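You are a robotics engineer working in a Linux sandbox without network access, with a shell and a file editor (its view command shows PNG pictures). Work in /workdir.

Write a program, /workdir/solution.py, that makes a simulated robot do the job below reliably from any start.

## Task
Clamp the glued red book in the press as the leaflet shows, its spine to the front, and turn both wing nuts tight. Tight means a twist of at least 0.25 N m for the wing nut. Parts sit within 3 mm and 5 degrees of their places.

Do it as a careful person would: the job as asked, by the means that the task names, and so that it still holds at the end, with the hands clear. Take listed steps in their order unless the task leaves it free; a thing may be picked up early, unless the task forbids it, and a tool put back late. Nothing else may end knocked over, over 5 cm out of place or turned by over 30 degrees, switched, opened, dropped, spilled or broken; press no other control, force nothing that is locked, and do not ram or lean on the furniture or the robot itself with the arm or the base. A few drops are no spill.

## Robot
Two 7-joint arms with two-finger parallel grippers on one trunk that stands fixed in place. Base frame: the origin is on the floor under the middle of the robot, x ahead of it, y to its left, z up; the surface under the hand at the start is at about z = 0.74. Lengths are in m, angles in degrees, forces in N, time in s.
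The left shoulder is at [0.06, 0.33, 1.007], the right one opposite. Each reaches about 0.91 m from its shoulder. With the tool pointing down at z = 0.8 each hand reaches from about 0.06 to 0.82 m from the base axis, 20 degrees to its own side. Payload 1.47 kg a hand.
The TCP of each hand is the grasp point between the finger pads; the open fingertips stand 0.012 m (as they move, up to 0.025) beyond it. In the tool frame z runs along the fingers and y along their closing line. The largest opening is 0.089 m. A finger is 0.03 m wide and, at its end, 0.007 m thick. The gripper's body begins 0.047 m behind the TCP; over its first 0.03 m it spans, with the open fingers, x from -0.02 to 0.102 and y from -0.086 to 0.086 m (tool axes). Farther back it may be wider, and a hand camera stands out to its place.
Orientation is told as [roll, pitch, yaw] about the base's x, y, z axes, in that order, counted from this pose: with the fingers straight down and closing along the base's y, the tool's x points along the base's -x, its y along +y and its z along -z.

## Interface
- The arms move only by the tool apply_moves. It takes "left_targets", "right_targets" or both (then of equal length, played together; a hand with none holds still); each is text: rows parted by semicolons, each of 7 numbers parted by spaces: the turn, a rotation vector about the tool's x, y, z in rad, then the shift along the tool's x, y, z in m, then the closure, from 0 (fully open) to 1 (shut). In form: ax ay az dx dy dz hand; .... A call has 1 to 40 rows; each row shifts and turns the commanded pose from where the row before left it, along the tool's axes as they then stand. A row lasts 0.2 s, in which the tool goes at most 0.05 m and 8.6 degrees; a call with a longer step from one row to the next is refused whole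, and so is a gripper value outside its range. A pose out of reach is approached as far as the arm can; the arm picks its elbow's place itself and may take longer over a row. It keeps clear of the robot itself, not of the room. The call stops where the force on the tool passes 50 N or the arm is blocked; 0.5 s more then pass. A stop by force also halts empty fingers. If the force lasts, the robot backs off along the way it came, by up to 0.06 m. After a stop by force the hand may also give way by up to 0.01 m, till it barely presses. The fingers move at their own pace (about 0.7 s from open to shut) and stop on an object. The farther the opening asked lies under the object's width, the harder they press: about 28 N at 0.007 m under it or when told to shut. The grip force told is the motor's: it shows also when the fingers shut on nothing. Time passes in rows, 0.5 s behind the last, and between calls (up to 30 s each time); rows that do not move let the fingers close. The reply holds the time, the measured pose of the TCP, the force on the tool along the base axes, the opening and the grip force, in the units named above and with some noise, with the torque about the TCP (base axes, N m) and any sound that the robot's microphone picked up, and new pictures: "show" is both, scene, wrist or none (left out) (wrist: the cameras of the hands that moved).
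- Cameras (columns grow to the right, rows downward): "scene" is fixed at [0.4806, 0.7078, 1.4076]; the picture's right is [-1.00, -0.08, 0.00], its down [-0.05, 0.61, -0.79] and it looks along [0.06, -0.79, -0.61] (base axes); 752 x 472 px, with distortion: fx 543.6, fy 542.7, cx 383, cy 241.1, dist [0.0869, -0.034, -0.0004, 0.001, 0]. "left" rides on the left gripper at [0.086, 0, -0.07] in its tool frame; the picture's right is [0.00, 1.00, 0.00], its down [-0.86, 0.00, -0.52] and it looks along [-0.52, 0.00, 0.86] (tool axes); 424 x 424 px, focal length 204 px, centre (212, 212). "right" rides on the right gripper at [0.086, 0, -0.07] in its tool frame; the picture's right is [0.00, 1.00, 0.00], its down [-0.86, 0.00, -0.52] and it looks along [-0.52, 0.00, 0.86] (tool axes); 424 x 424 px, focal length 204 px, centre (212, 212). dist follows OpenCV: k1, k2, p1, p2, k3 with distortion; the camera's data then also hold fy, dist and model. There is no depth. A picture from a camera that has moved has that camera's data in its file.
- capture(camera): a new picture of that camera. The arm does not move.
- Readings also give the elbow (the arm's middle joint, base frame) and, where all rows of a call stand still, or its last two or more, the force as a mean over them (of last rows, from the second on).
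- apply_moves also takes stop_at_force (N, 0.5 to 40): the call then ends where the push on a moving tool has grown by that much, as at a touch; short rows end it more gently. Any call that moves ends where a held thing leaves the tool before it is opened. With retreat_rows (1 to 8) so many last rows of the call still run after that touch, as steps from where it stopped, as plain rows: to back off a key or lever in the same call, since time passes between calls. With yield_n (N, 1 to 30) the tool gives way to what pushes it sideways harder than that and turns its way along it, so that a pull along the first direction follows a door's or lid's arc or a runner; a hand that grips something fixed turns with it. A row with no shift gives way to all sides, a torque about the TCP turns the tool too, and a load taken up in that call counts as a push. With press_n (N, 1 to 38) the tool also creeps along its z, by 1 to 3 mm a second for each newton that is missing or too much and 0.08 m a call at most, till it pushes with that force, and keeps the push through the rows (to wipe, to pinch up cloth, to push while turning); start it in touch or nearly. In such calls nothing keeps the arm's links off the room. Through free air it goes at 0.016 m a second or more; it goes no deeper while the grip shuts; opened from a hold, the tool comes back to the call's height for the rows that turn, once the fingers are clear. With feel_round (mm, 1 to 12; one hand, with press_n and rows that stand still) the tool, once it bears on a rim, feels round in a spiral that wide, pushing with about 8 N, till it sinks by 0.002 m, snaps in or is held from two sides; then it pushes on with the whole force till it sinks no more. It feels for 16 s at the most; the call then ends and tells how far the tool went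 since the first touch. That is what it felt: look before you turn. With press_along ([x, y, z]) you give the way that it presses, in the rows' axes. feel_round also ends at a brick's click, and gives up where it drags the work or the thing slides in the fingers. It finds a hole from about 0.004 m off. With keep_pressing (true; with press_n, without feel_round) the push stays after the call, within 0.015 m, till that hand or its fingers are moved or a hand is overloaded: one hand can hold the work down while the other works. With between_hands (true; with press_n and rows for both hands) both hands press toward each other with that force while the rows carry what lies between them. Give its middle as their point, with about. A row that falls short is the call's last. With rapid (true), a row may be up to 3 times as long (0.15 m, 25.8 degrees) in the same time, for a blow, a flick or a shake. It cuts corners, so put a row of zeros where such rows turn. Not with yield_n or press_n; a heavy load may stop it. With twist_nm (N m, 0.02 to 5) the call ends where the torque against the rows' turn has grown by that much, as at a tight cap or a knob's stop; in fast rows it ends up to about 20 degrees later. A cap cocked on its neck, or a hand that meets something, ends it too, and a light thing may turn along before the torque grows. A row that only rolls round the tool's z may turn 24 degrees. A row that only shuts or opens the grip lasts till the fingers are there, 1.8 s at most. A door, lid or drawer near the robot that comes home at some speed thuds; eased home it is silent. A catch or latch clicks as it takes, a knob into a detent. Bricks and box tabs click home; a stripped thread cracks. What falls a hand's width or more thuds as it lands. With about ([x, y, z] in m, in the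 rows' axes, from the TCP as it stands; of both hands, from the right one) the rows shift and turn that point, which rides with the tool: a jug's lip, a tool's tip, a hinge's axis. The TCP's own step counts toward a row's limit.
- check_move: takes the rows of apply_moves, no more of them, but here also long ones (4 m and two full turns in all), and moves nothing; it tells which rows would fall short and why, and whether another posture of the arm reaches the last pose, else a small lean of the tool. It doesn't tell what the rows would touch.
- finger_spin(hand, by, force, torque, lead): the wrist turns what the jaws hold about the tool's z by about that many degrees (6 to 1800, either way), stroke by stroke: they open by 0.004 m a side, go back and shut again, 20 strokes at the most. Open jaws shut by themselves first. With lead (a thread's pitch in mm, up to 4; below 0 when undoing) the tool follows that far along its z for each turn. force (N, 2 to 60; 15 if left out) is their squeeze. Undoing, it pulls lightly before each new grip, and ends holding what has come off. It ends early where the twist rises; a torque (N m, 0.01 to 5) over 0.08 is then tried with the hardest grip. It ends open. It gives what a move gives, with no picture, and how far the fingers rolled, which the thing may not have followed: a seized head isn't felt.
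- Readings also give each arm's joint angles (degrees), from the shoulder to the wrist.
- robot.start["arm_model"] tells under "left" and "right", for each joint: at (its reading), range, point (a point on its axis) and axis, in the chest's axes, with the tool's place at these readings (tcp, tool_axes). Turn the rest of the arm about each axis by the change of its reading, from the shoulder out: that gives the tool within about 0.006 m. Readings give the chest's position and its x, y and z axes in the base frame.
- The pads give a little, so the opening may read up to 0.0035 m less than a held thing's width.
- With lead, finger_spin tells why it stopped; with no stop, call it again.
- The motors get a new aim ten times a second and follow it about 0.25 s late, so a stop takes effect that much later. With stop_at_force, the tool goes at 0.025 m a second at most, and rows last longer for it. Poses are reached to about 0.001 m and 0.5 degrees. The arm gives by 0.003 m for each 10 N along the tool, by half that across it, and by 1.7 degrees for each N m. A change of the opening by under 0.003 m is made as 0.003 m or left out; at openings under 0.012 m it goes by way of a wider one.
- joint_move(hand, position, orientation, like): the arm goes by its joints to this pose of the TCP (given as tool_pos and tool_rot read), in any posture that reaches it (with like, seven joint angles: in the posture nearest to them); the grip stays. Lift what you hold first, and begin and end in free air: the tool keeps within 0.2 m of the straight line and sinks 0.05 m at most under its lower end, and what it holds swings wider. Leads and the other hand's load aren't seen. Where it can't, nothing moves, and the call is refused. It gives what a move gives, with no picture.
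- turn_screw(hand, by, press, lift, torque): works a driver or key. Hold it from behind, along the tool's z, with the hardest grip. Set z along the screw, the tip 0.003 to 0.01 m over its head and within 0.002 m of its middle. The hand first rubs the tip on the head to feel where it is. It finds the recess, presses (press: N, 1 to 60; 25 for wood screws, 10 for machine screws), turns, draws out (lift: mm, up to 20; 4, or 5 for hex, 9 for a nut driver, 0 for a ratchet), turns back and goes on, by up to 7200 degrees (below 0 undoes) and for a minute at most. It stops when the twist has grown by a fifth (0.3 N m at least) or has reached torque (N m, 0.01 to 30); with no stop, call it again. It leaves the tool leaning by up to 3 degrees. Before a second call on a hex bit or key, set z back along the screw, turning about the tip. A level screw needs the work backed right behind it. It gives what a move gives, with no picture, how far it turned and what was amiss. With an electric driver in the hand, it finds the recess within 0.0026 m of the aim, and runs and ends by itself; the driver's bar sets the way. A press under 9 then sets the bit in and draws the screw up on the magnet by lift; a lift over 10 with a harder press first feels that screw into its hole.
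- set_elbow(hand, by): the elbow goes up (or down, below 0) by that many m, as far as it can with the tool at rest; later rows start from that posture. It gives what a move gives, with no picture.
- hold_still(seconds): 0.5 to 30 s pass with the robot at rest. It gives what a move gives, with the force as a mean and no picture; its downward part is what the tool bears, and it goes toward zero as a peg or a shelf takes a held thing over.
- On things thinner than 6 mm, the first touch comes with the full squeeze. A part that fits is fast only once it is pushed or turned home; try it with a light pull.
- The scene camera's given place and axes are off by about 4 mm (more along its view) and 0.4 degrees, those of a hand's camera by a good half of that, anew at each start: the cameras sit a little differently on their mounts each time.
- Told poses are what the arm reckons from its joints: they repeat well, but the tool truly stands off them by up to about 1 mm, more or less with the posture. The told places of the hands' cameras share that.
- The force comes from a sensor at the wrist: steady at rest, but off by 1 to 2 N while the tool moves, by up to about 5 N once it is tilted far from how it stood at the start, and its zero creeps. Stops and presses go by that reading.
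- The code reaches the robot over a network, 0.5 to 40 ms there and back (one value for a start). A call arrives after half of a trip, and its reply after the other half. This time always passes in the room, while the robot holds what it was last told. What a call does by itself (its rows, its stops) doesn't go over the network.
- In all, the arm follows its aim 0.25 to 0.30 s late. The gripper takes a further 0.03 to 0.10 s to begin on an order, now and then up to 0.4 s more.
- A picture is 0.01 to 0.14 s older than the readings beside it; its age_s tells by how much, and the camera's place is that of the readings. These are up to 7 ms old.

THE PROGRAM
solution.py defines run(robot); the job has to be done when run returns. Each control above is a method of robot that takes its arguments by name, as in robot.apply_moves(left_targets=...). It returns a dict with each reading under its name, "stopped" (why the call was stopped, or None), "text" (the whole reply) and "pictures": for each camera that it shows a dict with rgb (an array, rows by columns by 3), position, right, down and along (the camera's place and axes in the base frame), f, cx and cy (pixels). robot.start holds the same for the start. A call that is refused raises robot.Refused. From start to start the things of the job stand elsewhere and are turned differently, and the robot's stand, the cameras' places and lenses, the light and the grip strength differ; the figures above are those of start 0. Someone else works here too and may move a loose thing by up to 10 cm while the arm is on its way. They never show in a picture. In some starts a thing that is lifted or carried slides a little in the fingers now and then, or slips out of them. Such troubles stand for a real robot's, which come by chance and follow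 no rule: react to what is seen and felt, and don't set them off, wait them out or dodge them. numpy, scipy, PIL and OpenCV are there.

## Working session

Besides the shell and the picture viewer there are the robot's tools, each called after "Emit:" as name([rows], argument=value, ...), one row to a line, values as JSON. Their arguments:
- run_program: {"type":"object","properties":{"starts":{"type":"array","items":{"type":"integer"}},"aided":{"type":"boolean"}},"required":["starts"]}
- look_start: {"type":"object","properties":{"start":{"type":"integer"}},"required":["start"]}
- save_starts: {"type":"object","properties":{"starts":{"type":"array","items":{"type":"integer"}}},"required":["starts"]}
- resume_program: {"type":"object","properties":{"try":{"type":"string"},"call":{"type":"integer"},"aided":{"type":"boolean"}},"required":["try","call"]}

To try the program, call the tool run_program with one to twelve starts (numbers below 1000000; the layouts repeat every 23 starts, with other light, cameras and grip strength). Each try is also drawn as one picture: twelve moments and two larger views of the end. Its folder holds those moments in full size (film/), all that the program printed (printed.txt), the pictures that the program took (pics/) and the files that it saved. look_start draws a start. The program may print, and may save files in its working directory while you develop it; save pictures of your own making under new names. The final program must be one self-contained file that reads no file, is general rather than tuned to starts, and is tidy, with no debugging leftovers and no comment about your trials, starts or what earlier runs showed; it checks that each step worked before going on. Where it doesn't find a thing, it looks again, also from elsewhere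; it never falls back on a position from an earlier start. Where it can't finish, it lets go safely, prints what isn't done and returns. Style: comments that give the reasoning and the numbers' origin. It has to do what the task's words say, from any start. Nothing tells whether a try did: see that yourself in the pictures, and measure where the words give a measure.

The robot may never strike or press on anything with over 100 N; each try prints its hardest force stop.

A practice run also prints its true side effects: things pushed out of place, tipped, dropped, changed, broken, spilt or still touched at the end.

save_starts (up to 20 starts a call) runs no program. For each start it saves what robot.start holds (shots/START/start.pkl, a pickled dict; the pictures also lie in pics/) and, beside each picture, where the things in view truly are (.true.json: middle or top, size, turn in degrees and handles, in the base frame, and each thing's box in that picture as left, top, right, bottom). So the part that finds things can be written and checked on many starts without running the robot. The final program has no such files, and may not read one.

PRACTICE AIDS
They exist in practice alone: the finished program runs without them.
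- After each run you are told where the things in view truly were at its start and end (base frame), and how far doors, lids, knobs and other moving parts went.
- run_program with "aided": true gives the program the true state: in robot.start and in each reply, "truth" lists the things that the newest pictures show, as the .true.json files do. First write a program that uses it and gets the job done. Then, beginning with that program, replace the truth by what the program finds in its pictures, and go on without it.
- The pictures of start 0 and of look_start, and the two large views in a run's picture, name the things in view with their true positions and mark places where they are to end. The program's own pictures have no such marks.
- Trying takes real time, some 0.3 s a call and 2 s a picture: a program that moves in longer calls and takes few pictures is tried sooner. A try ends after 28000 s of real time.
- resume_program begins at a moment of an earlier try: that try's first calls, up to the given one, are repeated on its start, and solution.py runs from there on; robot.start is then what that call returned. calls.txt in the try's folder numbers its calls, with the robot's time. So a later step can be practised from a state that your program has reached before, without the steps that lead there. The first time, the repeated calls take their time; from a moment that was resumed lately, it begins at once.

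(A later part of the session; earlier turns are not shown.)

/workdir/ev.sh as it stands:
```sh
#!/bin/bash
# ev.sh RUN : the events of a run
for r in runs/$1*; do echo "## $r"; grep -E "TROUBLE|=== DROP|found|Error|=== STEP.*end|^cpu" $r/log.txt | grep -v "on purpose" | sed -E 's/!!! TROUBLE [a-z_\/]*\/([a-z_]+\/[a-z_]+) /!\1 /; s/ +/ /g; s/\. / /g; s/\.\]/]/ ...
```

Emit:
run_program(starts=[334,335,336,337,338,339,340,341,342,343,344,353])

```text
start 334: the program ran to its end; ended at 341 s after 233 calls; force stops 0; side effects: none; picture: runs/051_start334/film.png
truly, at the start (base frame, m): fence strip middle [0.508, 0.285, 0.765], turned -90.0 degrees; glued book middle [0.725, 0.285, 0.803], turned 0.0 degrees; pressing board middle [0.62, 0.34, 0.762], turned 70.0 degrees; cross bar middle [0.705, -0.292, 0.76], turned 78.0 degrees; washer middle [0.628, -0.205, 0.758], turned -90.0 degrees; washer middle [0.628, -0.305, 0.758], turned -90.0 degrees; wing nut middle [0.529, -0.224, 0.762], turned -107.0 degrees; wing nut middle [0.545, -0.389, 0.762], turned -149.0 degrees; press kit board middle [0.63, 0.015, 0.759], turned -90.0 degrees; book press bed middle [0.685, 0.015, 0.814], turned -90.0 degrees
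truly, at the end (base frame, m): fence strip middle [0.738, 0.015, 0.799], turned -90.0 degrees; glued book middle [0.679, 0.015, 0.807], turned 179.0 degrees; pressing board middle [0.686, 0.015, 0.832], turned -90.0 degrees; cross bar middle [0.685, 0.016, 0.856], turned 90.0 degrees; washer middle [0.685, 0.12, 0.868], turned -69.0 degrees; washer middle [0.686, -0.09, 0.868], turned -68.0 degrees; wing nut middle [0.685, -0.09, 0.89], turned -159.0 degrees; wing nut middle [0.685, 0.12, 0.89], turned -144.0 degrees
The book is clamped and both wing nuts are tight.

start 335: the program ran to its end; ended at 582 s after 392 calls; force stops 0; side effects: none; picture: runs/051_start335/film.png
truly, at the start (base frame, m): fence strip middle [0.489, 0.345, 0.765], turned -116.0 degrees; glued book middle [0.725, 0.285, 0.803], turned 0.0 degrees; pressing board middle [0.605, 0.285, 0.762], turned -90.0 degrees; cross bar middle [0.715, -0.265, 0.76], turned -90.0 degrees; washer middle [0.628, -0.205, 0.758], turned -90.0 degrees; washer middle [0.628, -0.305, 0.758], turned -90.0 degrees; wing nut middle [0.544, -0.166, 0.762], turned -67.0 degrees; wing nut middle [0.541, -0.375, 0.762], turned -31.0 degrees; press kit board middle [0.63, 0.015, 0.759], turned -90.0 degrees; book press bed middle [0.685, 0.015, 0.814], turned -90.0 degrees
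truly, at the end (base frame, m): fence strip middle [0.738, 0.015, 0.799], turned 90.0 degrees; glued book middle [0.679, 0.016, 0.807], turned 172.0 degrees; pressing board middle [0.685, 0.015, 0.832], turned -90.0 degrees; cross bar middle [0.686, 0.016, 0.856], turned -90.0 degrees; washer middle [0.686, 0.12, 0.868], turned -73.0 degrees; washer middle [0.685, -0.09, 0.868], turned -69.0 degrees; wing nut middle [0.685, 0.12, 0.89], turned 36.0 degrees; wing nut middle [0.685, -0.09, 0.89], turned -159.0 degrees
The book is clamped and both wing nuts are tight.

start 336: the program ran to its end; ended at 377 s after 256 calls; force stops 0; side effects: none; picture: runs/051_start336/film.png
truly, at the start (base frame, m): fence strip middle [0.495, 0.361, 0.765], turned 66.0 degrees; glued book middle [0.725, 0.285, 0.803], turned 0.0 degrees; pressing board middle [0.619, 0.253, 0.762], turned -122.0 degrees; cross bar middle [0.715, -0.265, 0.76], turned -90.0 degrees; washer middle [0.628, -0.205, 0.758], turned -90.0 degrees; washer middle [0.628, -0.305, 0.758], turned -90.0 degrees; wing nut middle [0.55, -0.27, 0.762], turned 155.0 degrees; wing nut middle [0.528, -0.37, 0.762], turned -166.0 degrees; press kit board middle [0.63, 0.015, 0.759], turned -90.0 degrees; book press bed middle [0.685, 0.015, 0.814], turned -90.0 degrees
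truly, at the end (base frame, m): fence strip middle [0.738, 0.015, 0.799], turned -90.0 degrees; glued book middle [0.679, 0.015, 0.807], turned 173.0 degrees; pressing board middle [0.686, 0.015, 0.832], turned 90.0 degrees; cross bar middle [0.685, 0.016, 0.856], turned -90.0 degrees; washer middle [0.685, 0.12, 0.868], turned -69.0 degrees; washer middle [0.685, -0.089, 0.868], turned -69.0 degrees; wing nut middle [0.685, -0.09, 0.89], turned -159.0 degrees; wing nut middle [0.685, 0.12, 0.89], turned -144.0 degrees
The book is clamped and both wing nuts are tight.

start 337: the program ran to its end; ended at 373 s after 245 calls; force stops 0; side effects: none; picture: runs/051_start337/film.png
truly, at the start (base frame, m): fence strip middle [0.473, 0.393, 0.756], turned -90.0 degrees; glued book middle [0.725, 0.335, 0.803], turned 0.0 degrees; pressing board middle [0.611, 0.301, 0.762], turned -78.0 degrees; cross bar middle [0.715, -0.215, 0.76], turned -90.0 degrees; washer middle [0.628, -0.155, 0.758], turned -90.0 degrees; washer middle [0.628, -0.255, 0.758], turned -90.0 degrees; wing nut middle [0.573, -0.149, 0.762], turned -25.0 degrees; wing nut middle [0.559, -0.311, 0.762], turned 120.0 degrees; press kit board middle [0.63, 0.065, 0.759], turned -90.0 degrees; book press bed middle [0.685, 0.065, 0.814], turned -90.0 degrees
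truly, at the end (base frame, m): fence strip middle [0.738, 0.065, 0.799], turned 90.0 degrees; glued book middle [0.68, 0.065, 0.807], turned 179.0 degrees; pressing board middle [0.686, 0.065, 0.832], turned -90.0 degrees; cross bar middle [0.686, 0.066, 0.856], turned -90.0 degrees; washer middle [0.685, 0.17, 0.868], turned -69.0 degrees; washer middle [0.685, -0.039, 0.868], turned -79.0 degrees; wing nut middle [0.685, 0.17, 0.89], turned 44.0 degrees; wing nut middle [0.685, -0.04, 0.89], turned -148.0 degrees
The book is clamped and both wing nuts are tight.

start 338: the program ran to its end; ended at 340 s after 244 calls; force stops 0; side effects: none; picture: runs/051_start338/film.png
truly, at the start (base frame, m): fence strip middle [0.631, 0.138, 0.765], turned 4.0 degrees; glued book middle [0.725, 0.235, 0.803], turned 0.0 degrees; pressing board middle [0.609, 0.303, 0.762], turned 78.0 degrees; cross bar middle [0.715, -0.315, 0.76], turned -90.0 degrees; washer middle [0.628, -0.255, 0.758], turned -90.0 degrees; washer middle [0.628, -0.355, 0.758], turned -90.0 degrees; wing nut middle [0.545, -0.217, 0.762], turned -128.0 degrees; wing nut middle [0.527, -0.411, 0.762], turned -5.0 degrees
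truly, at the end (base frame, m): fence strip middle [0.738, -0.035, 0.799], turned -90.0 degrees; glued book middle [0.679, -0.034, 0.807], turned 162.0 degrees; pressing board middle [0.686, -0.035, 0.832], turned -90.0 degrees; cross bar middle [0.686, -0.034, 0.856], turned -90.0 degrees; washer middle [0.686, 0.07, 0.868], turned -73.0 degrees; washer middle [0.686, -0.14, 0.868], turned -73.0 degrees; wing nut middle [0.685, 0.07, 0.89], turned -147.0 degrees; wing nut middle [0.685, -0.14, 0.89], turned 17.0 degrees
The book is clamped and both wing nuts are tight.

start 339: the program ran to its end; ended at 367 s after 247 calls; force stops 0; side effects: none; picture: runs/051_start339/film.png
truly, at the start (base frame, m): fence strip middle [0.449, 0.401, 0.765], turned -46.0 degrees; glued book middle [0.675, 0.385, 0.803], turned 0.0 degrees; pressing board middle [0.555, 0.385, 0.762], turned -90.0 degrees; cross bar middle [0.495, 0.122, 0.76], turned 86.0 degrees; washer middle [0.578, -0.105, 0.758], turned -90.0 degrees; washer middle [0.578, -0.205, 0.758], turned -90.0 degrees; wing nut middle [0.512, -0.06, 0.762], turned -94.0 degrees; wing nut middle [0.503, -0.247, 0.762], turned -51.0 degrees; press kit board middle [0.58, 0.115, 0.759], turned -90.0 degrees; book press bed middle [0.635, 0.115, 0.814], turned -90.0 degrees
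truly, at the end (base frame, m): fence strip middle [0.689, 0.115, 0.799], turned -90.0 degrees; glued book middle [0.631, 0.117, 0.807], turned 177.0 degrees; pressing board middle [0.637, 0.115, 0.832], turned 90.0 degrees; cross bar middle [0.636, 0.116, 0.856], turned 90.0 degrees; washer middle [0.636, 0.01, 0.868], turned -77.0 degrees; washer middle [0.635, 0.22, 0.868], turned -58.0 degrees; wing nut middle [0.636, 0.01, 0.89], turned -149.0 degrees; wing nut middle [0.636, 0.22, 0.89], turned 44.0 degrees
The book is clamped and both wing nuts are tight.

start 340: the program ran to its end; ended at 351 s after 237 calls; force stops 0; side effects: none; picture: runs/051_start340/film.png
truly, at the start (base frame, m): fence strip middle [0.597, 0.246, 0.765], turned 32.0 degrees; glued book middle [0.775, 0.335, 0.803], turned 0.0 degrees; pressing board middle [0.656, 0.428, 0.762], turned 91.0 degrees; cross bar middle [0.765, -0.215, 0.76], turned -90.0 degrees; washer middle [0.678, -0.155, 0.758], turned -90.0 degrees; washer middle [0.678, -0.255, 0.758], turned -90.0 degrees; wing nut middle [0.595, -0.155, 0.762], turned -90.0 degrees; wing nut middle [0.585, -0.242, 0.762], turned -179.0 degrees
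truly, at the end (base frame, m): fence strip middle [0.788, 0.065, 0.799], turned -90.0 degrees; glued book middle [0.73, 0.065, 0.807], turned 180.0 degrees; pressing board middle [0.736, 0.065, 0.832], turned -90.0 degrees; cross bar middle [0.735, 0.066, 0.856], turned -90.0 degrees; washer middle [0.736, 0.17, 0.868], turned -72.0 degrees; washer middle [0.735, -0.041, 0.868], turned -80.0 degrees; wing nut middle [0.735, -0.04, 0.89], turned -157.0 degrees; wing nut middle [0.735, 0.17, 0.89], turned -143.0 degrees
The book is clamped and both wing nuts are tight.

start 341: the program ran to its end; ended at 353 s after 235 calls; force stops 0; side effects: none; picture: runs/051_start341/film.png
truly, at the start (base frame, m): fence strip middle [0.508, 0.335, 0.765], turned -90.0 degrees; glued book middle [0.725, 0.335, 0.803], turned 0.0 degrees; pressing board middle [0.612, 0.297, 0.762], turned -115.0 degrees; cross bar middle [0.715, -0.215, 0.76], turned -90.0 degrees; washer middle [0.628, -0.155, 0.758], turned -90.0 degrees; washer middle [0.628, -0.255, 0.758], turned -90.0 degrees; wing nut middle [0.545, -0.155, 0.762], turned -90.0 degrees; wing nut middle [0.531, -0.284, 0.762], turned -2.0 degrees; press kit board middle [0.63, 0.065, 0.759], turned -90.0 degrees; book press bed middle [0.685, 0.065, 0.814], turned -90.0 degrees
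truly, at the end (base frame, m): fence strip middle [0.738, 0.065, 0.799], turned 90.0 degrees; glued book middle [0.68, 0.066, 0.807], turned 179.0 degrees; pressing board middle [0.685, 0.065, 0.832], turned 90.0 degrees; cross bar middle [0.685, 0.065, 0.856], turned -90.0 degrees; washer middle [0.685, -0.039, 0.868], turned -83.0 degrees; washer middle [0.684, 0.17, 0.868], turned -62.0 degrees; wing nut middle [0.685, -0.04, 0.89], turned -155.0 degrees; wing nut middle [0.685, 0.17, 0.89], turned 39.0 degrees
The book is clamped and both wing nuts are tight.

start 342: the program ran to its end; ended at 356 s after 239 calls; force stops 0; side effects: none; picture: runs/051_start342/film.png
truly, at the start (base frame, m): fence strip middle [0.508, 0.335, 0.765], turned -90.0 degrees; glued book middle [0.725, 0.335, 0.803], turned 0.0 degrees; pressing board middle [0.605, 0.335, 0.762], turned -90.0 degrees; cross bar middle [0.715, -0.215, 0.76], turned -90.0 degrees; washer middle [0.628, -0.155, 0.758], turned -90.0 degrees; washer middle [0.628, -0.255, 0.758], turned -90.0 degrees; wing nut middle [0.577, -0.103, 0.762], turned 146.0 degrees; wing nut middle [0.56, -0.254, 0.762], turned -143.0 degrees; press kit board middle [0.63, 0.065, 0.759], turned -90.0 degrees
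truly, at the end (base frame, m): fence strip middle [0.738, 0.065, 0.799], turned 90.0 degrees; glued book middle [0.679, 0.066, 0.807], turned -155.0 degrees; pressing board middle [0.685, 0.065, 0.832], turned 90.0 degrees; cross bar middle [0.686, 0.066, 0.856], turned -90.0 degrees; washer middle [0.685, 0.17, 0.868], turned -69.0 degrees; washer middle [0.685, -0.039, 0.868], turned -78.0 degrees; wing nut middle [0.685, 0.17, 0.89], turned -141.0 degrees; wing nut middle [0.685, -0.04, 0.89], turned -154.0 degrees
The book is clamped and both wing nuts are tight.

start 343: the program ran to its end; ended at 629 s after 307 calls; force stops 0; side effects: none; picture: runs/051_start343/film.png
truly, at the start (base frame, m): fence strip middle [0.535, 0.224, 0.765], turned -86.0 degrees; glued book middle [0.775, 0.285, 0.803], turned 0.0 degrees; pressing board middle [0.656, 0.258, 0.762], turned 75.0 degrees; cross bar middle [0.765, -0.265, 0.76], turned -90.0 degrees; washer middle [0.678, -0.205, 0.758], turned -90.0 degrees; washer middle [0.678, -0.305, 0.758], turned -90.0 degrees; wing nut middle [0.595, -0.205, 0.762], turned -90.0 degrees; wing nut middle [0.576, -0.267, 0.762], turned 32.0 degrees; press kit board middle [0.68, 0.015, 0.759], turned -90.0 degrees
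truly, at the end (base frame, m): fence strip middle [0.789, 0.015, 0.799], turned -90.0 degrees; glued book middle [0.729, 0.014, 0.807], turned -151.0 degrees; pressing board middle [0.736, 0.015, 0.832], turned -90.0 degrees; cross bar middle [0.801, -0.265, 0.768], turned -87.0 degrees; washer middle [0.678, -0.205, 0.758], turned -90.0 degrees; washer middle [0.678, -0.305, 0.758], turned -90.0 degrees; wing nut middle [0.595, -0.205, 0.762], turned -90.0 degrees; wing nut middle [0.576, -0.267, 0.762], turned 32.0 degrees
Not done: cross bar on the rods, left washer on its rod, right washer on its rod, left wing nut on its rod, right wing nut on its rod

start 344: the program ran to its end; ended at 460 s after 315 calls; force stops 0; side effects: none; picture: runs/051_start344/film.png
truly, at the start (base frame, m): fence strip middle [0.491, 0.399, 0.765], turned -106.0 degrees; glued book middle [0.725, 0.335, 0.803], turned 0.0 degrees; pressing board middle [0.605, 0.335, 0.762], turned -90.0 degrees; cross bar middle [0.703, -0.299, 0.76], turned 94.0 degrees; washer middle [0.628, -0.155, 0.758], turned -90.0 degrees; washer middle [0.628, -0.255, 0.758], turned -90.0 degrees; wing nut middle [0.568, -0.147, 0.762], turned -161.0 degrees; wing nut middle [0.564, -0.277, 0.762], turned -21.0 degrees; press kit board middle [0.63, 0.065, 0.759], turned -90.0 degrees; book press bed middle [0.685, 0.065, 0.814], turned -90.0 degrees
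truly, at the end (base frame, m): fence strip middle [0.739, 0.065, 0.799], turned 90.0 degrees; glued book middle [0.679, 0.066, 0.807], turned 173.0 degrees; pressing board middle [0.686, 0.065, 0.832], turned 90.0 degrees; cross bar middle [0.686, 0.065, 0.856], turned -90.0 degrees; washer middle [0.686, 0.17, 0.868], turned -70.0 degrees; washer middle [0.686, -0.04, 0.868], turned -82.0 degrees; wing nut middle [0.685, -0.04, 0.89], turned 26.0 degrees; wing nut middle [0.685, 0.17, 0.89], turned 39.0 degrees
The book is clamped and both wing nuts are tight.

start 353: the program ran to its end; ended at 318 s after 223 calls; force stops 0; side effects: none; picture: runs/051_start353/film.png
truly, at the start (base frame, m): fence strip middle [0.5, 0.33, 0.765], turned -179.0 degrees; glued book middle [0.675, 0.385, 0.803], turned 0.0 degrees; pressing board middle [0.562, 0.413, 0.762], turned 11.0 degrees; cross bar middle [0.667, -0.219, 0.76], turned 73.0 degrees; washer middle [0.578, -0.105, 0.758], turned -90.0 degrees; washer middle [0.578, -0.205, 0.758], turned -90.0 degrees; wing nut middle [0.514, -0.112, 0.762], turned 151.0 degrees; wing nut middle [0.498, -0.296, 0.762], turned 18.0 degrees; press kit board middle [0.58, 0.115, 0.759], turned -90.0 degrees; book press bed middle [0.635, 0.115, 0.814], turned -90.0 degrees
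truly, at the end (base frame, m): fence strip middle [0.689, 0.116, 0.799], turned 90.0 degrees; glued book middle [0.631, 0.114, 0.807], turned -179.0 degrees; pressing board middle [0.637, 0.115, 0.832], turned -90.0 degrees; cross bar middle [0.636, 0.116, 0.856], turned 90.0 degrees; washer middle [0.636, 0.22, 0.868], turned -64.0 degrees; washer middle [0.635, 0.01, 0.868], turned -77.0 degrees; wing nut middle [0.636, 0.01, 0.89], turned -149.0 degrees; wing nut middle [0.636, 0.22, 0.89], turned 44.0 degrees
The book is clamped and both wing nuts are tight.
```

```bash
cd /workdir; ./ev.sh 051 | grep -v "^cpu" | awk '/^##/{h=$0;next} {if(h){print h;h=""} print}'; grep -h "it_fence/confirm/inspect fence" runs/051*/log.txt | sed -E 's/.*share ([0-9.]+) .*/\1/' | tr '\n' ' '
```

```text
## runs/051_start335
!play/arrive the wing nut slipped out of the fingers
 found wing nut up [-141 -181 13] tilt 0/0 
 found wing nut fallen [-146 -420 12] tilt 22/141 
!bring_round/take the wing nut lay awkwardly and is set down anew
 found wing nut fallen [-154 -373 11] tilt 0/90 
!bring_round/take the wing nut lay awkwardly and is set down anew
!play/arrive the wing nut slipped out of the fingers
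 found wing nut fallen [-159 -380 11] tilt 0/90 
!bring_round/take the wing nut lay awkwardly and is set down anew
!play/arrive the wing nut slipped out of the fingers
 found wing nut fallen [-164 -378 11] tilt 0/90 
!bring_round/take the wing nut lay awkwardly and is set down anew
 found wing nut fallen [-152 -370 11] tilt 0/90 
!bring_round/take the wing nut lay awkwardly and is set down anew
 found wing nut up [-157 -371 13] tilt 0/0 
## runs/051_start336
!bring_long/take the fingers met something beside the pressing board
 found pressing board up [-69 316 13] tilt 0/0 
## runs/051_start339
!bring_long/take the fingers met something beside the cross bar
 found cross bar up [-163 -72 11] tilt 0/0 
 found wing nut up [-132 -362 13] tilt 0/0 
 found wing nut up [-124 -175 13] tilt 0/0 
 found washer up [ -57 -320 9] tilt 0/0 
 found washer up [ -57 -220 9] tilt 0/0 
## runs/051_start343
!by_joints/arrive the cross bar slipped out of the fingers
!find/find the cross bar is nowhere to be seen
 found NONE cross bar []
 found wing nut up [-159 -282 13] tilt 0/0 
 found wing nut up [-140 -220 13] tilt 0/0 
 found washer up [ -57 -320 9] tilt 0/0 
 found washer up [ -57 -220 9] tilt 0/0 
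 found cross bar up [ 67 -283 20] tilt 27/27 
 found cross bar up [ 67 -280 19] tilt 27/27 
!find/find the cross bar is nowhere to be seen
## runs/051_start344
!by_joints/arrive the wing nut slipped out of the fingers
 found wing nut up [-122 -342 13] tilt 0/0 
 found wing nut fallen [-132 -260 11] tilt 0/90 
!bring_round/take the wing nut lay awkwardly and is set down anew
 found wing nut up [-141 -272 13] tilt 0/0 
!play/arrive the wing nut slipped out of the fingers
 found wing nut up [-138 -273 13] tilt 0/0 
0.94 0.92 0.94 0.94 0.94 0.94 0.95 0.91 0.91 0.93 0.91 0.94 
```

```bash
cd /workdir && awk '/found wing nut fallen/{c++} c>=2' runs/051_start335/log.txt | grep -E "found|TROUBLE|take/take/(grip|move)|put_down|share_of" | sed -E 's/ +/ /g; s/\. / /g; s/ F\[[^]]*\] Tz[-0-9.]+//; s/^ ?[0-9]+ [0-9]+s [^ ]*\/([a-z_]+\/[a-z_]+\/[a-z_]+) r/\1/; s/fit@.*share_of wing nut/fit/; s/moved \[[^]]*\]//' | cut -c1-125 | head -60
```

```text
 found wing nut fallen [-154 -373 11.] tilt 0/90 
 fit share 0.86  onbed [-156 -371.7 0 -0.2 0.1 158.8] 
take/move/play [-160.1 -370.5 24.2] w63.6 q[ 22 20 -25 129 15 33 7]
 fit share 0.81  onbed [-156.2 -371.7 -0 -0.1 0.1 158.7] 
take/grip/play [-160.2 -370.5 24 ] w57.7 q[ 22 20 -25 129 15 33 7]
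take/move/play [-159.9 -370.6 21.2] w57.7 q[ 22 20 -24 129 16 33 7]
take/grip/play [-159.5 -370.9 22.7] w50.7 q[ 22 20 -25 129 15 33 7]
!!! TROUBLE work/start_nut/bring_round/take the wing nut lay awkwardly and is set down anew
!!! TROUBLE work/back_off/move/play/arrive the wing nut slipped out of the fingers
 found wing nut fallen [-159 -380 11.] tilt 0/90 
 fit share 0.87  onbed [-160.5 -378.9 0 0.2 -0.1 -176.1] 
take/move/play [-164.8 -380.1 23.7] w64.1 q[ 22 20 -26 130 16 33 -20]
 fit share 0.72  onbed [-160.5 -378.5 -0 0.1 -0.1 -176.1] 
take/grip/play [-165.1 -380.2 23.6] w58.0 q[ 22 20 -26 130 16 33 -20]
take/move/play [-164.9 -380 21.3] w58.0 q[ 22 20 -26 130 16 33 -20]
take/grip/play [-164.6 -380.3 22.8] w50.7 q[ 22 20 -26 130 16 33 -20]
!!! TROUBLE work/start_nut/bring_round/take the wing nut lay awkwardly and is set down anew
!!! TROUBLE work/back_off/move/play/arrive the wing nut slipped out of the fingers
 found wing nut fallen [-164 -378 11.] tilt 0/90 
 fit share 0.79  onbed [-165.7 -376.5 0 0.1 -0.1 -170.5] 
take/move/play [-169.6 -378.8 23.9] w64.1 q[ 1 17 -5 132 3 31 -16]
 fit share 0.76  onbed [-165.2 -376.3 -0 0.1 -0.1 -170.2] 
take/grip/play [-169.9 -378.8 23.8] w58.0 q[ 1 17 -5 132 3 31 -16]
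take/move/play [-169.5 -378.8 21.2] w58.0 q[ 0 17 -5 132 3 31 -16]
take/grip/play [-169 -378.8 22.7] w50.7 q[ 0 17 -5 132 3 31 -16]
!!! TROUBLE work/start_nut/bring_round/take the wing nut lay awkwardly and is set down anew
put_down/carry_low/play [-150.6 -376 56.8] w50.7 q[-10 16 6 127 -3 38 -92]
feel/move/play [-151 -376.4 22.8] w50.7 q[-10 20 6 127 -4 33 -92]
let_go/grip/play [-151.1 -376.4 22.8] w63.3 q[-10 20 6 127 -4 33 -92]
let_go/move/play [-150.6 -376.1 67.4] w63.3 q[-10 14 7 127 -2 40 -92]
 found wing nut fallen [-152 -370 11.] tilt 0/90 
 fit share 0.72  onbed [-153.8 -368.4 0 0 -0.1 -88.8] 
take/move/play [-151.4 -375.8 23.5] w64.1 q[ 15 21 -18 127 12 34 76]
 fit share 0.77  onbed [-154 -368.2 -0 0 -0.1 -87.9] 
take/grip/play [-151.4 -375.9 23.7] w58.0 q[ 15 21 -18 127 12 34 76]
take/move/play [-151.2 -375.8 21.1] w58.0 q[ 15 21 -18 127 12 33 76]
take/grip/play [-150.3 -375.8 22.9] w50.7 q[ 15 21 -18 127 12 33 76]
!!! TROUBLE work/start_nut/bring_round/take the wing nut lay awkwardly and is set down anew
put_down/carry_low/play [-158.6 -369.7 60.4] w50.7 q[-29 41 23 157 -3 -76 -18]
feel/move/play [-158.2 -369.9 27.2] w50.7 q[-28 49 21 153 -5 -80 -19]
let_go/grip/play [-158.1 -369.9 27.2] w63.3 q[-28 49 21 153 -5 -80 -19]
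let_go/move/play [-158.3 -369.8 71.9] w63.3 q[-29 38 24 158 -2 -74 -16]
 found wing nut up [-157 -371 13.] tilt 0/0 
 fit share 0.89  onbed [-159.5 -368.9 -0 0.1 -0.1 -159.2] 
 fit share 0.89  onbed [-159.3 -368.7 -0 0.1 -0.1 -159.3] 
```

```bash
cd /workdir; ls; wc -l src/*
```

```text
build.sh
cl.sh
dbg.py
dev.py
drop.sh
ed.py
ev.sh
explib.py
head.sh
kin.py
lg.sh
log.txt
m1.pkl
m1.py
m2.py
m3.py
m4.py
meas.py
ov.py
pics
res.sh
runs
seq1.py
seq2.py
seq3.py
seq4.py
seq5.py
short.py
shots
solution.py
src
src_031
src_036
src_039
src_041
src_046
src_047pre
src_049
src_051
start0
t1.py
t10.py
t11.py
t12.py
t13.py
t14.py
t15.py
t2.py
t3.py
t3p.py
t4.py
t5.py
t6.py
t7.py
t8.py
t9.py
tools.py
tp.py
tr.sh
upto.sh
v
x_drop.py
x_drop2.py
x_survey.py
x_tell.py
  181 src/10_geometry.py
   72 src/20_kit.py
  234 src/30_vision.py
  208 src/40_arm.py
  275 src/50_bench.py
  638 src/60_job.py
 1608 total
```

```bash
cd /workdir; cat src/10_geometry.py src/20_kit.py
```

```text
"""Clamp the red book in the book press, as the leaflet shows.

The leaflet's order: fence into its slot, book against it with the spine to the front, pressing
board, cross bar, washers, wing nuts. Each part is found by fitting a model of it to the edges in
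the pictures of the hands' cameras, and those are first calibrated on the press itself. A part is
looked at before it is gripped, again in the hand beside its goal, and once more after it is let go;
the last millimetres go by touch. A step that fails is backed out of and begun anew by looking.

Lengths are in mm, angles in degrees, forces in N and twists in N m. Poses are 4 x 4 matrices.
"""
import contextlib
import functools
import itertools

import cv2
import numpy as np
from scipy.spatial.transform import Rotation

X, Y, Z = np.eye(3)


# ---------------------------------------------------------------------------- geometry

def rotation(vector):
    return Rotation.from_rotvec(vector, degrees=True).as_matrix()


def turn(axis, degrees):
    return rotation(degrees * unit(axis))


def unit(v):
    return v / (np.linalg.norm(v, axis=-1, keepdims=True) + 1e-12)


def pose(place=(0, 0, 0), axes=np.eye(3)):
    T = np.eye(4)
    T[:3, :3], T[:3, 3] = axes, place
    return T


def at(T, points):
    return np.asarray(points, float) @ T[:3, :3].T + T[:3, 3]


def inv(T):
    return np.linalg.inv(T)


def shifted(T, by):
    return pose(by) @ T


def turned(T, point, axis, degrees):
    return pose(point, turn(axis, degrees)) @ pose(-np.asarray(point)) @ T


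def twist_of(T):
    """Shift and rotation vector of a pose, as six numbers."""
    return np.r_[T[:3, 3], Rotation.from_matrix(T[:3, :3]).as_rotvec(degrees=True)]


def pose_of(twist):
    return pose(twist[:3], rotation(twist[3:]))


def angle_between(A, B):
    return np.linalg.norm(twist_of(inv(A) @ B)[3:])


def tilt_of(T):
    return np.degrees(np.arccos(min(T[2, 2], 1)))


def bearing(v):
    return np.degrees(np.arctan2(v[1], v[0]))


def wrap(degrees, period=360):
    return (degrees + period / 2) % period - period / 2


class Prism:
    """A convex solid: an outline swept along one axis, of one material."""

    def __init__(self, outline, span, axis=2, stuff=None, T=np.eye(4)):
        self.moved = functools.partial(Prism, outline, span, axis, stuff)
        ring = np.array(outline, float)
        n = len(ring)
        side = unit((np.roll(ring, -1, 0) - ring)[:, ::-1] * [1, -1])
        side *= np.sign(side[0] @ (ring[0] - ring.mean(0)))
        self.corners = at(T, np.vstack([np.insert(ring, axis, w, 1) for w in sorted(span)]))
        self.normals = np.vstack([np.insert(side, axis, 0, 1), -np.eye(3)[axis], np.eye(3)[axis]]) @ T[:3, :3].T
        self.offsets = (self.corners @ self.normals.T).max(0)
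        self.stuff = stuff
        self.edges = [(self.corners[a], self.corners[b], self.normals[f], self.normals[g])
                      for i in range(n) for a, b, f, g in ((i, (i + 1) % n, i, n),
                                                           (n + i, n + (i + 1) % n, i, n + 1),
                                                           (i, n + i, (i - 1) % n, i))]

    def gap(self, points):
        """Distance to the solid, negative inside; it errs on the small side near corners."""
        return (points @ self.normals.T - self.offsets).max(1)

    def hides(self, points, eye, grow):
        room = self.offsets + grow - points @ self.normals.T
        rate = (eye - points) @ self.normals.T
        t = room / np.where(abs(rate) < 1e-9, 1e-9, rate)
        return np.where(rate < 0, t, 0).max(1) < np.where(rate >= 0, t, 1).min(1)


def rectangle(xs, ys):
    return [(xs[0], ys[0]), (xs[1], ys[0]), (xs[1], ys[1]), (xs[0], ys[1])]


def circle(x, y, radius, n=24):
    a = np.arange(n) * 2 * np.pi / n
    return (x, y) + radius / np.cos(np.pi / n) ** 0.5 * np.c_[np.cos(a), np.sin(a)]


def box(xs, ys, zs, stuff=None):
    return Prism(rectangle(xs, ys), zs, 2, stuff)


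class Shape:
    """Solids, and the rims of holes in their top faces, with points spaced along all edges."""

    def __init__(self, solids, rims=(), spacing=4, own=np.eye(4)):
        self.solids, self.spacing, self.own, self.main_stuff = solids, spacing, own, solids[0].stuff
        # The book's cloth edges are rounded, so a quarter fewer of them can be found.
        self.crisp = 0.75 if self.main_stuff == 'red' else 1
        edges = [(*e, s.stuff) for s in solids for e in s.edges]
        for outline, z in rims:
            rim = np.insert(np.array(outline, float), 2, z, 1)
            edges += [(a, b, Z, Z, None) for a, b in zip(rim, np.roll(rim, 1, 0))]
        rows = []
        for a, b, f, g, stuff in edges:
            n = max(1, round(np.linalg.norm(b - a) / spacing))
            crease = f @ g < 0.7 or f is g
            rows += [(a + (b - a) * (i + 0.5) / n, unit(b - a), f, g, crease, stuff) for i in range(n)]
        (self.points, self.tangents, self.face_a, self.face_b,
         self.crease, self.stuff) = map(np.array, zip(*rows))
        self.corners = np.vstack([s.corners for s in solids])
        self.low, self.high = self.corners.min(0), self.corners.max(0)
        self.middle = (self.low + self.high) / 2
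        self.radius = np.linalg.norm(self.corners - self.middle, axis=1).max()

    def laid(self, axes):
        """The shape in another stance, again with its frame under its middle; own tells where the old frame is."""
        T = pose(-np.r_[(axes @ self.middle)[:2], (self.corners @ axes[2]).min()], axes)
        return Shape([s.moved(T) for s in self.solids], spacing=self.spacing, own=T)

    def touches(self, points, margin):
        points = points[((points > self.low - margin) & (points < self.high + margin)).all(1)]
        return len(points) > 0 and any(s.gap(points).min() < margin for s in self.solids)


class Thing:
    def __init__(self, name, shape, T=None):
        self.name, self.shape, self.T = name, shape, T
        self.upright = shape
        self.views = []                   # the pictures in which it was last found

    @property
    def place(self):
        return self.T[:3, 3]

    def hides(self, points, eye, grow):
        back = inv(self.T)
        points, eye = at(back, points), at(back, eye)
        return np.any([s.hides(points, eye, grow) for s in self.shape.solids], axis=0)

    def holds(self, point, margin):
        return self.shape.touches(at(inv(self.T), [point]), margin)

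    def touches(self, other, margin):
        """Whether the edges of either come within the margin of the other's solids."""
        apart = np.linalg.norm(at(self.T, self.shape.middle) - at(other.T, other.shape.middle))
        return apart < self.shape.radius + other.shape.radius + margin and any(
            a.shape.touches(at(inv(a.T) @ b.T, np.vstack([b.shape.corners, b.shape.points])), margin)
            for a, b in ((self, other), (other, self)))


# ---------------------------------------------------------------------------- the kit and the hand
# Sizes were measured on the parts. The bed's frame lies on the mat midway between the rods, with x
# toward the fence and y along the rods' line. A part's frame lies under its middle, with y along it.

SIDES = (1, -1)
QUADRANTS = list(itertools.product(SIDES, SIDES))
MAT_THICK = 9
BED_FRONT, BED_TOP = -45.4, 46
ROD_Y, ROD_TOP = 105, 129
SLOT_X, SLOT_FLOOR, FENCE_FACE = 52.6, 34, 48.6
BOOK_WIDE, BOOK_TOP, BOARD_TOP, BAR_TOP, WASHER_TOP = 108, 70, 96, 118, 120
STRIP_X, STRIP_YS, STRIP_TOP = -57, (-220, -320), 8
PITCH = 1.5
HUB, PAST_WINGS = 20.8, 66        # the opening on a nut's hub, and one that lets its 52 mm wings pass
NUT_CAUGHT = ROD_TOP - 1.2        # a nut's foot once the thread has taken it

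# The mat with what is fixed on it: pegs for fence and book, strips for the washers, stops for the bed.
KIT = Shape([box((-205, 95), (-420, 420), (-MAT_THICK, 0), 'mat')] +
            [box((-177 + a * 5, -177 + a * 12), (270 + b * 26, 270 + b * 44), (0, 10), 'beech') for a, b in QUADRANTS] +
            [box((40 + a * 13, 40 + a * 21), (270 + b * 41, 270 + b * 59), (0, 30), 'beech') for a, b in QUADRANTS] +
            [box((STRIP_X - 20, STRIP_X + 20), (y - 7.7, y + 7.7), (0, STRIP_TOP), 'beech') for y in STRIP_YS] +
            [box((a * x, a * 82.8), (b * y, b * 127.5), (0, 4.7), 'beech')
             for a, b in QUADRANTS for x, y in ((75.7, 96), (51, 120.8))], spacing=7)
SLOT = (rectangle((46.9, 58.5), (-61.7, 61.7)), BED_TOP)
BED = Shape([box((BED_FRONT, 67.8), (-125, 125), (22, BED_TOP), 'beech')] +
            [box((-75, 75), (s * 91, s * 119), (0, 22), 'beech') for s in SIDES] +
            [Prism(circle(0, s * ROD_Y, 5, 12), (BED_TOP, ROD_TOP - 0.5)) for s in SIDES], [SLOT])
STATION = Shape(KIT.solids + BED.solids, [SLOT], spacing=5)
# The table, and the space behind the mat in which the leaflet leans back.
TABLE = box((-250, 500), (-700, 700), (-60, -MAT_THICK))
ROOM = Shape([TABLE, Prism([(112, -9), (245, 270), (500, 270), (500, -9)], (-700, 700), 1)], spacing=100)

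FENCE = Shape([box((-4, 4), (-60, 60), (0, 32), 'walnut')])
BOOK = Shape([box((-12, 12), (-76, 76), (0, 105.3), 'red')])      # without the spine's rounding
BOARD = Shape([box((-47, 47), (-80, 80), (0, 10), 'beech'), box((-17.75, 17.75), (-65, 65), (10, 26), 'beech')])
BAR = Shape([box((-19, 19), (-125, 125), (0, 22), 'walnut')], [(circle(0, s * ROD_Y, 5.35), 22) for s in SIDES])
WASHER = Shape([Prism(circle(0, 0, 15, 36), (0, 2))], [(circle(0, 0, 5.2), 2)])
WING = np.array([(9, 1.2), (21, 8.7), (26, 18.7), (24.3, 23), (20, 25), (8.7, 12.7)])
NUT = Shape([Prism(circle(0, 0, 10.5), (0, 13), stuff='brass')] +
            [Prism(WING * (s, 1), (-1.7, 1.7), 0, 'brass') for s in SIDES], [(circle(0, 0, 5), 13)], spacing=2.5)

# How parts lie when they have fallen over. A nut lies on its hub's side, rolled till a wing is down,
# or on both wings and the hub's upper rim, or on its wings and leaning on something.
LYING_FENCE, LYING_BOOK = FENCE.laid(turn(Y, 90)), BOOK.laid(turn(Y, -90))
TUMBLED_NUTS = [NUT.laid(turn(Y, tilt) @ turn(Z, roll)) for tilt, roll in ((124, 0), (90, -17), (90, 17), (170, 0))]
FALLEN = {FENCE: [LYING_FENCE], BOOK: [LYING_BOOK], NUT: TUMBLED_NUTS}

FULL_OPEN = 88.8
HALF_FINGER = 15
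PAD_GIVE = 4                      # an opening may read 3.5 mm under the width of what is held
MOST_LEAN = 63                    # with the fingertips on the mat, the gripper's body meets it at 68 degrees


def tip_beyond(width):
    """How far the fingertips stand beyond the TCP: they swing on 55 mm links."""
    return np.sqrt(55 ** 2 - (width / 2 - 9.3) ** 2) - 30


@functools.cache
def hand_shape(width, with_camera=True):
    """The gripper at an opening, in its tool frame."""
    y, z = width / 2, tip_beyond(width)
    out, back = (np.interp(width, (0, 24, FULL_OPEN), v) for v in ((52, 63, 87), (-38, -45, -68)))
    finger = np.array([(y, z), (y + 7, z), (y + 13, z - 11), (y + 13, z - 45), (y, z - 45)])
    links = np.array([(y + 5, z - 45), (y + 13, z - 30), (y + 27, z - 38), (out, back), (out, back - 14), (20, -90)])
    solids = [box((-36, 36), (-51, 51), (-155, -48)), box((-57, -36), (-17, 17), (-119, -82)),
              box((-48, 48), (-48, 48), (-290, -155))]
    solids += [Prism(side * (s, 1), (-half, half), 0)
               for s in SIDES for side, half in ((finger, HALF_FINGER), (links, 14))]
    return Shape(solids + [box((36, 112), (-23, 23), (-102, -62))] * with_camera, spacing=6)
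```

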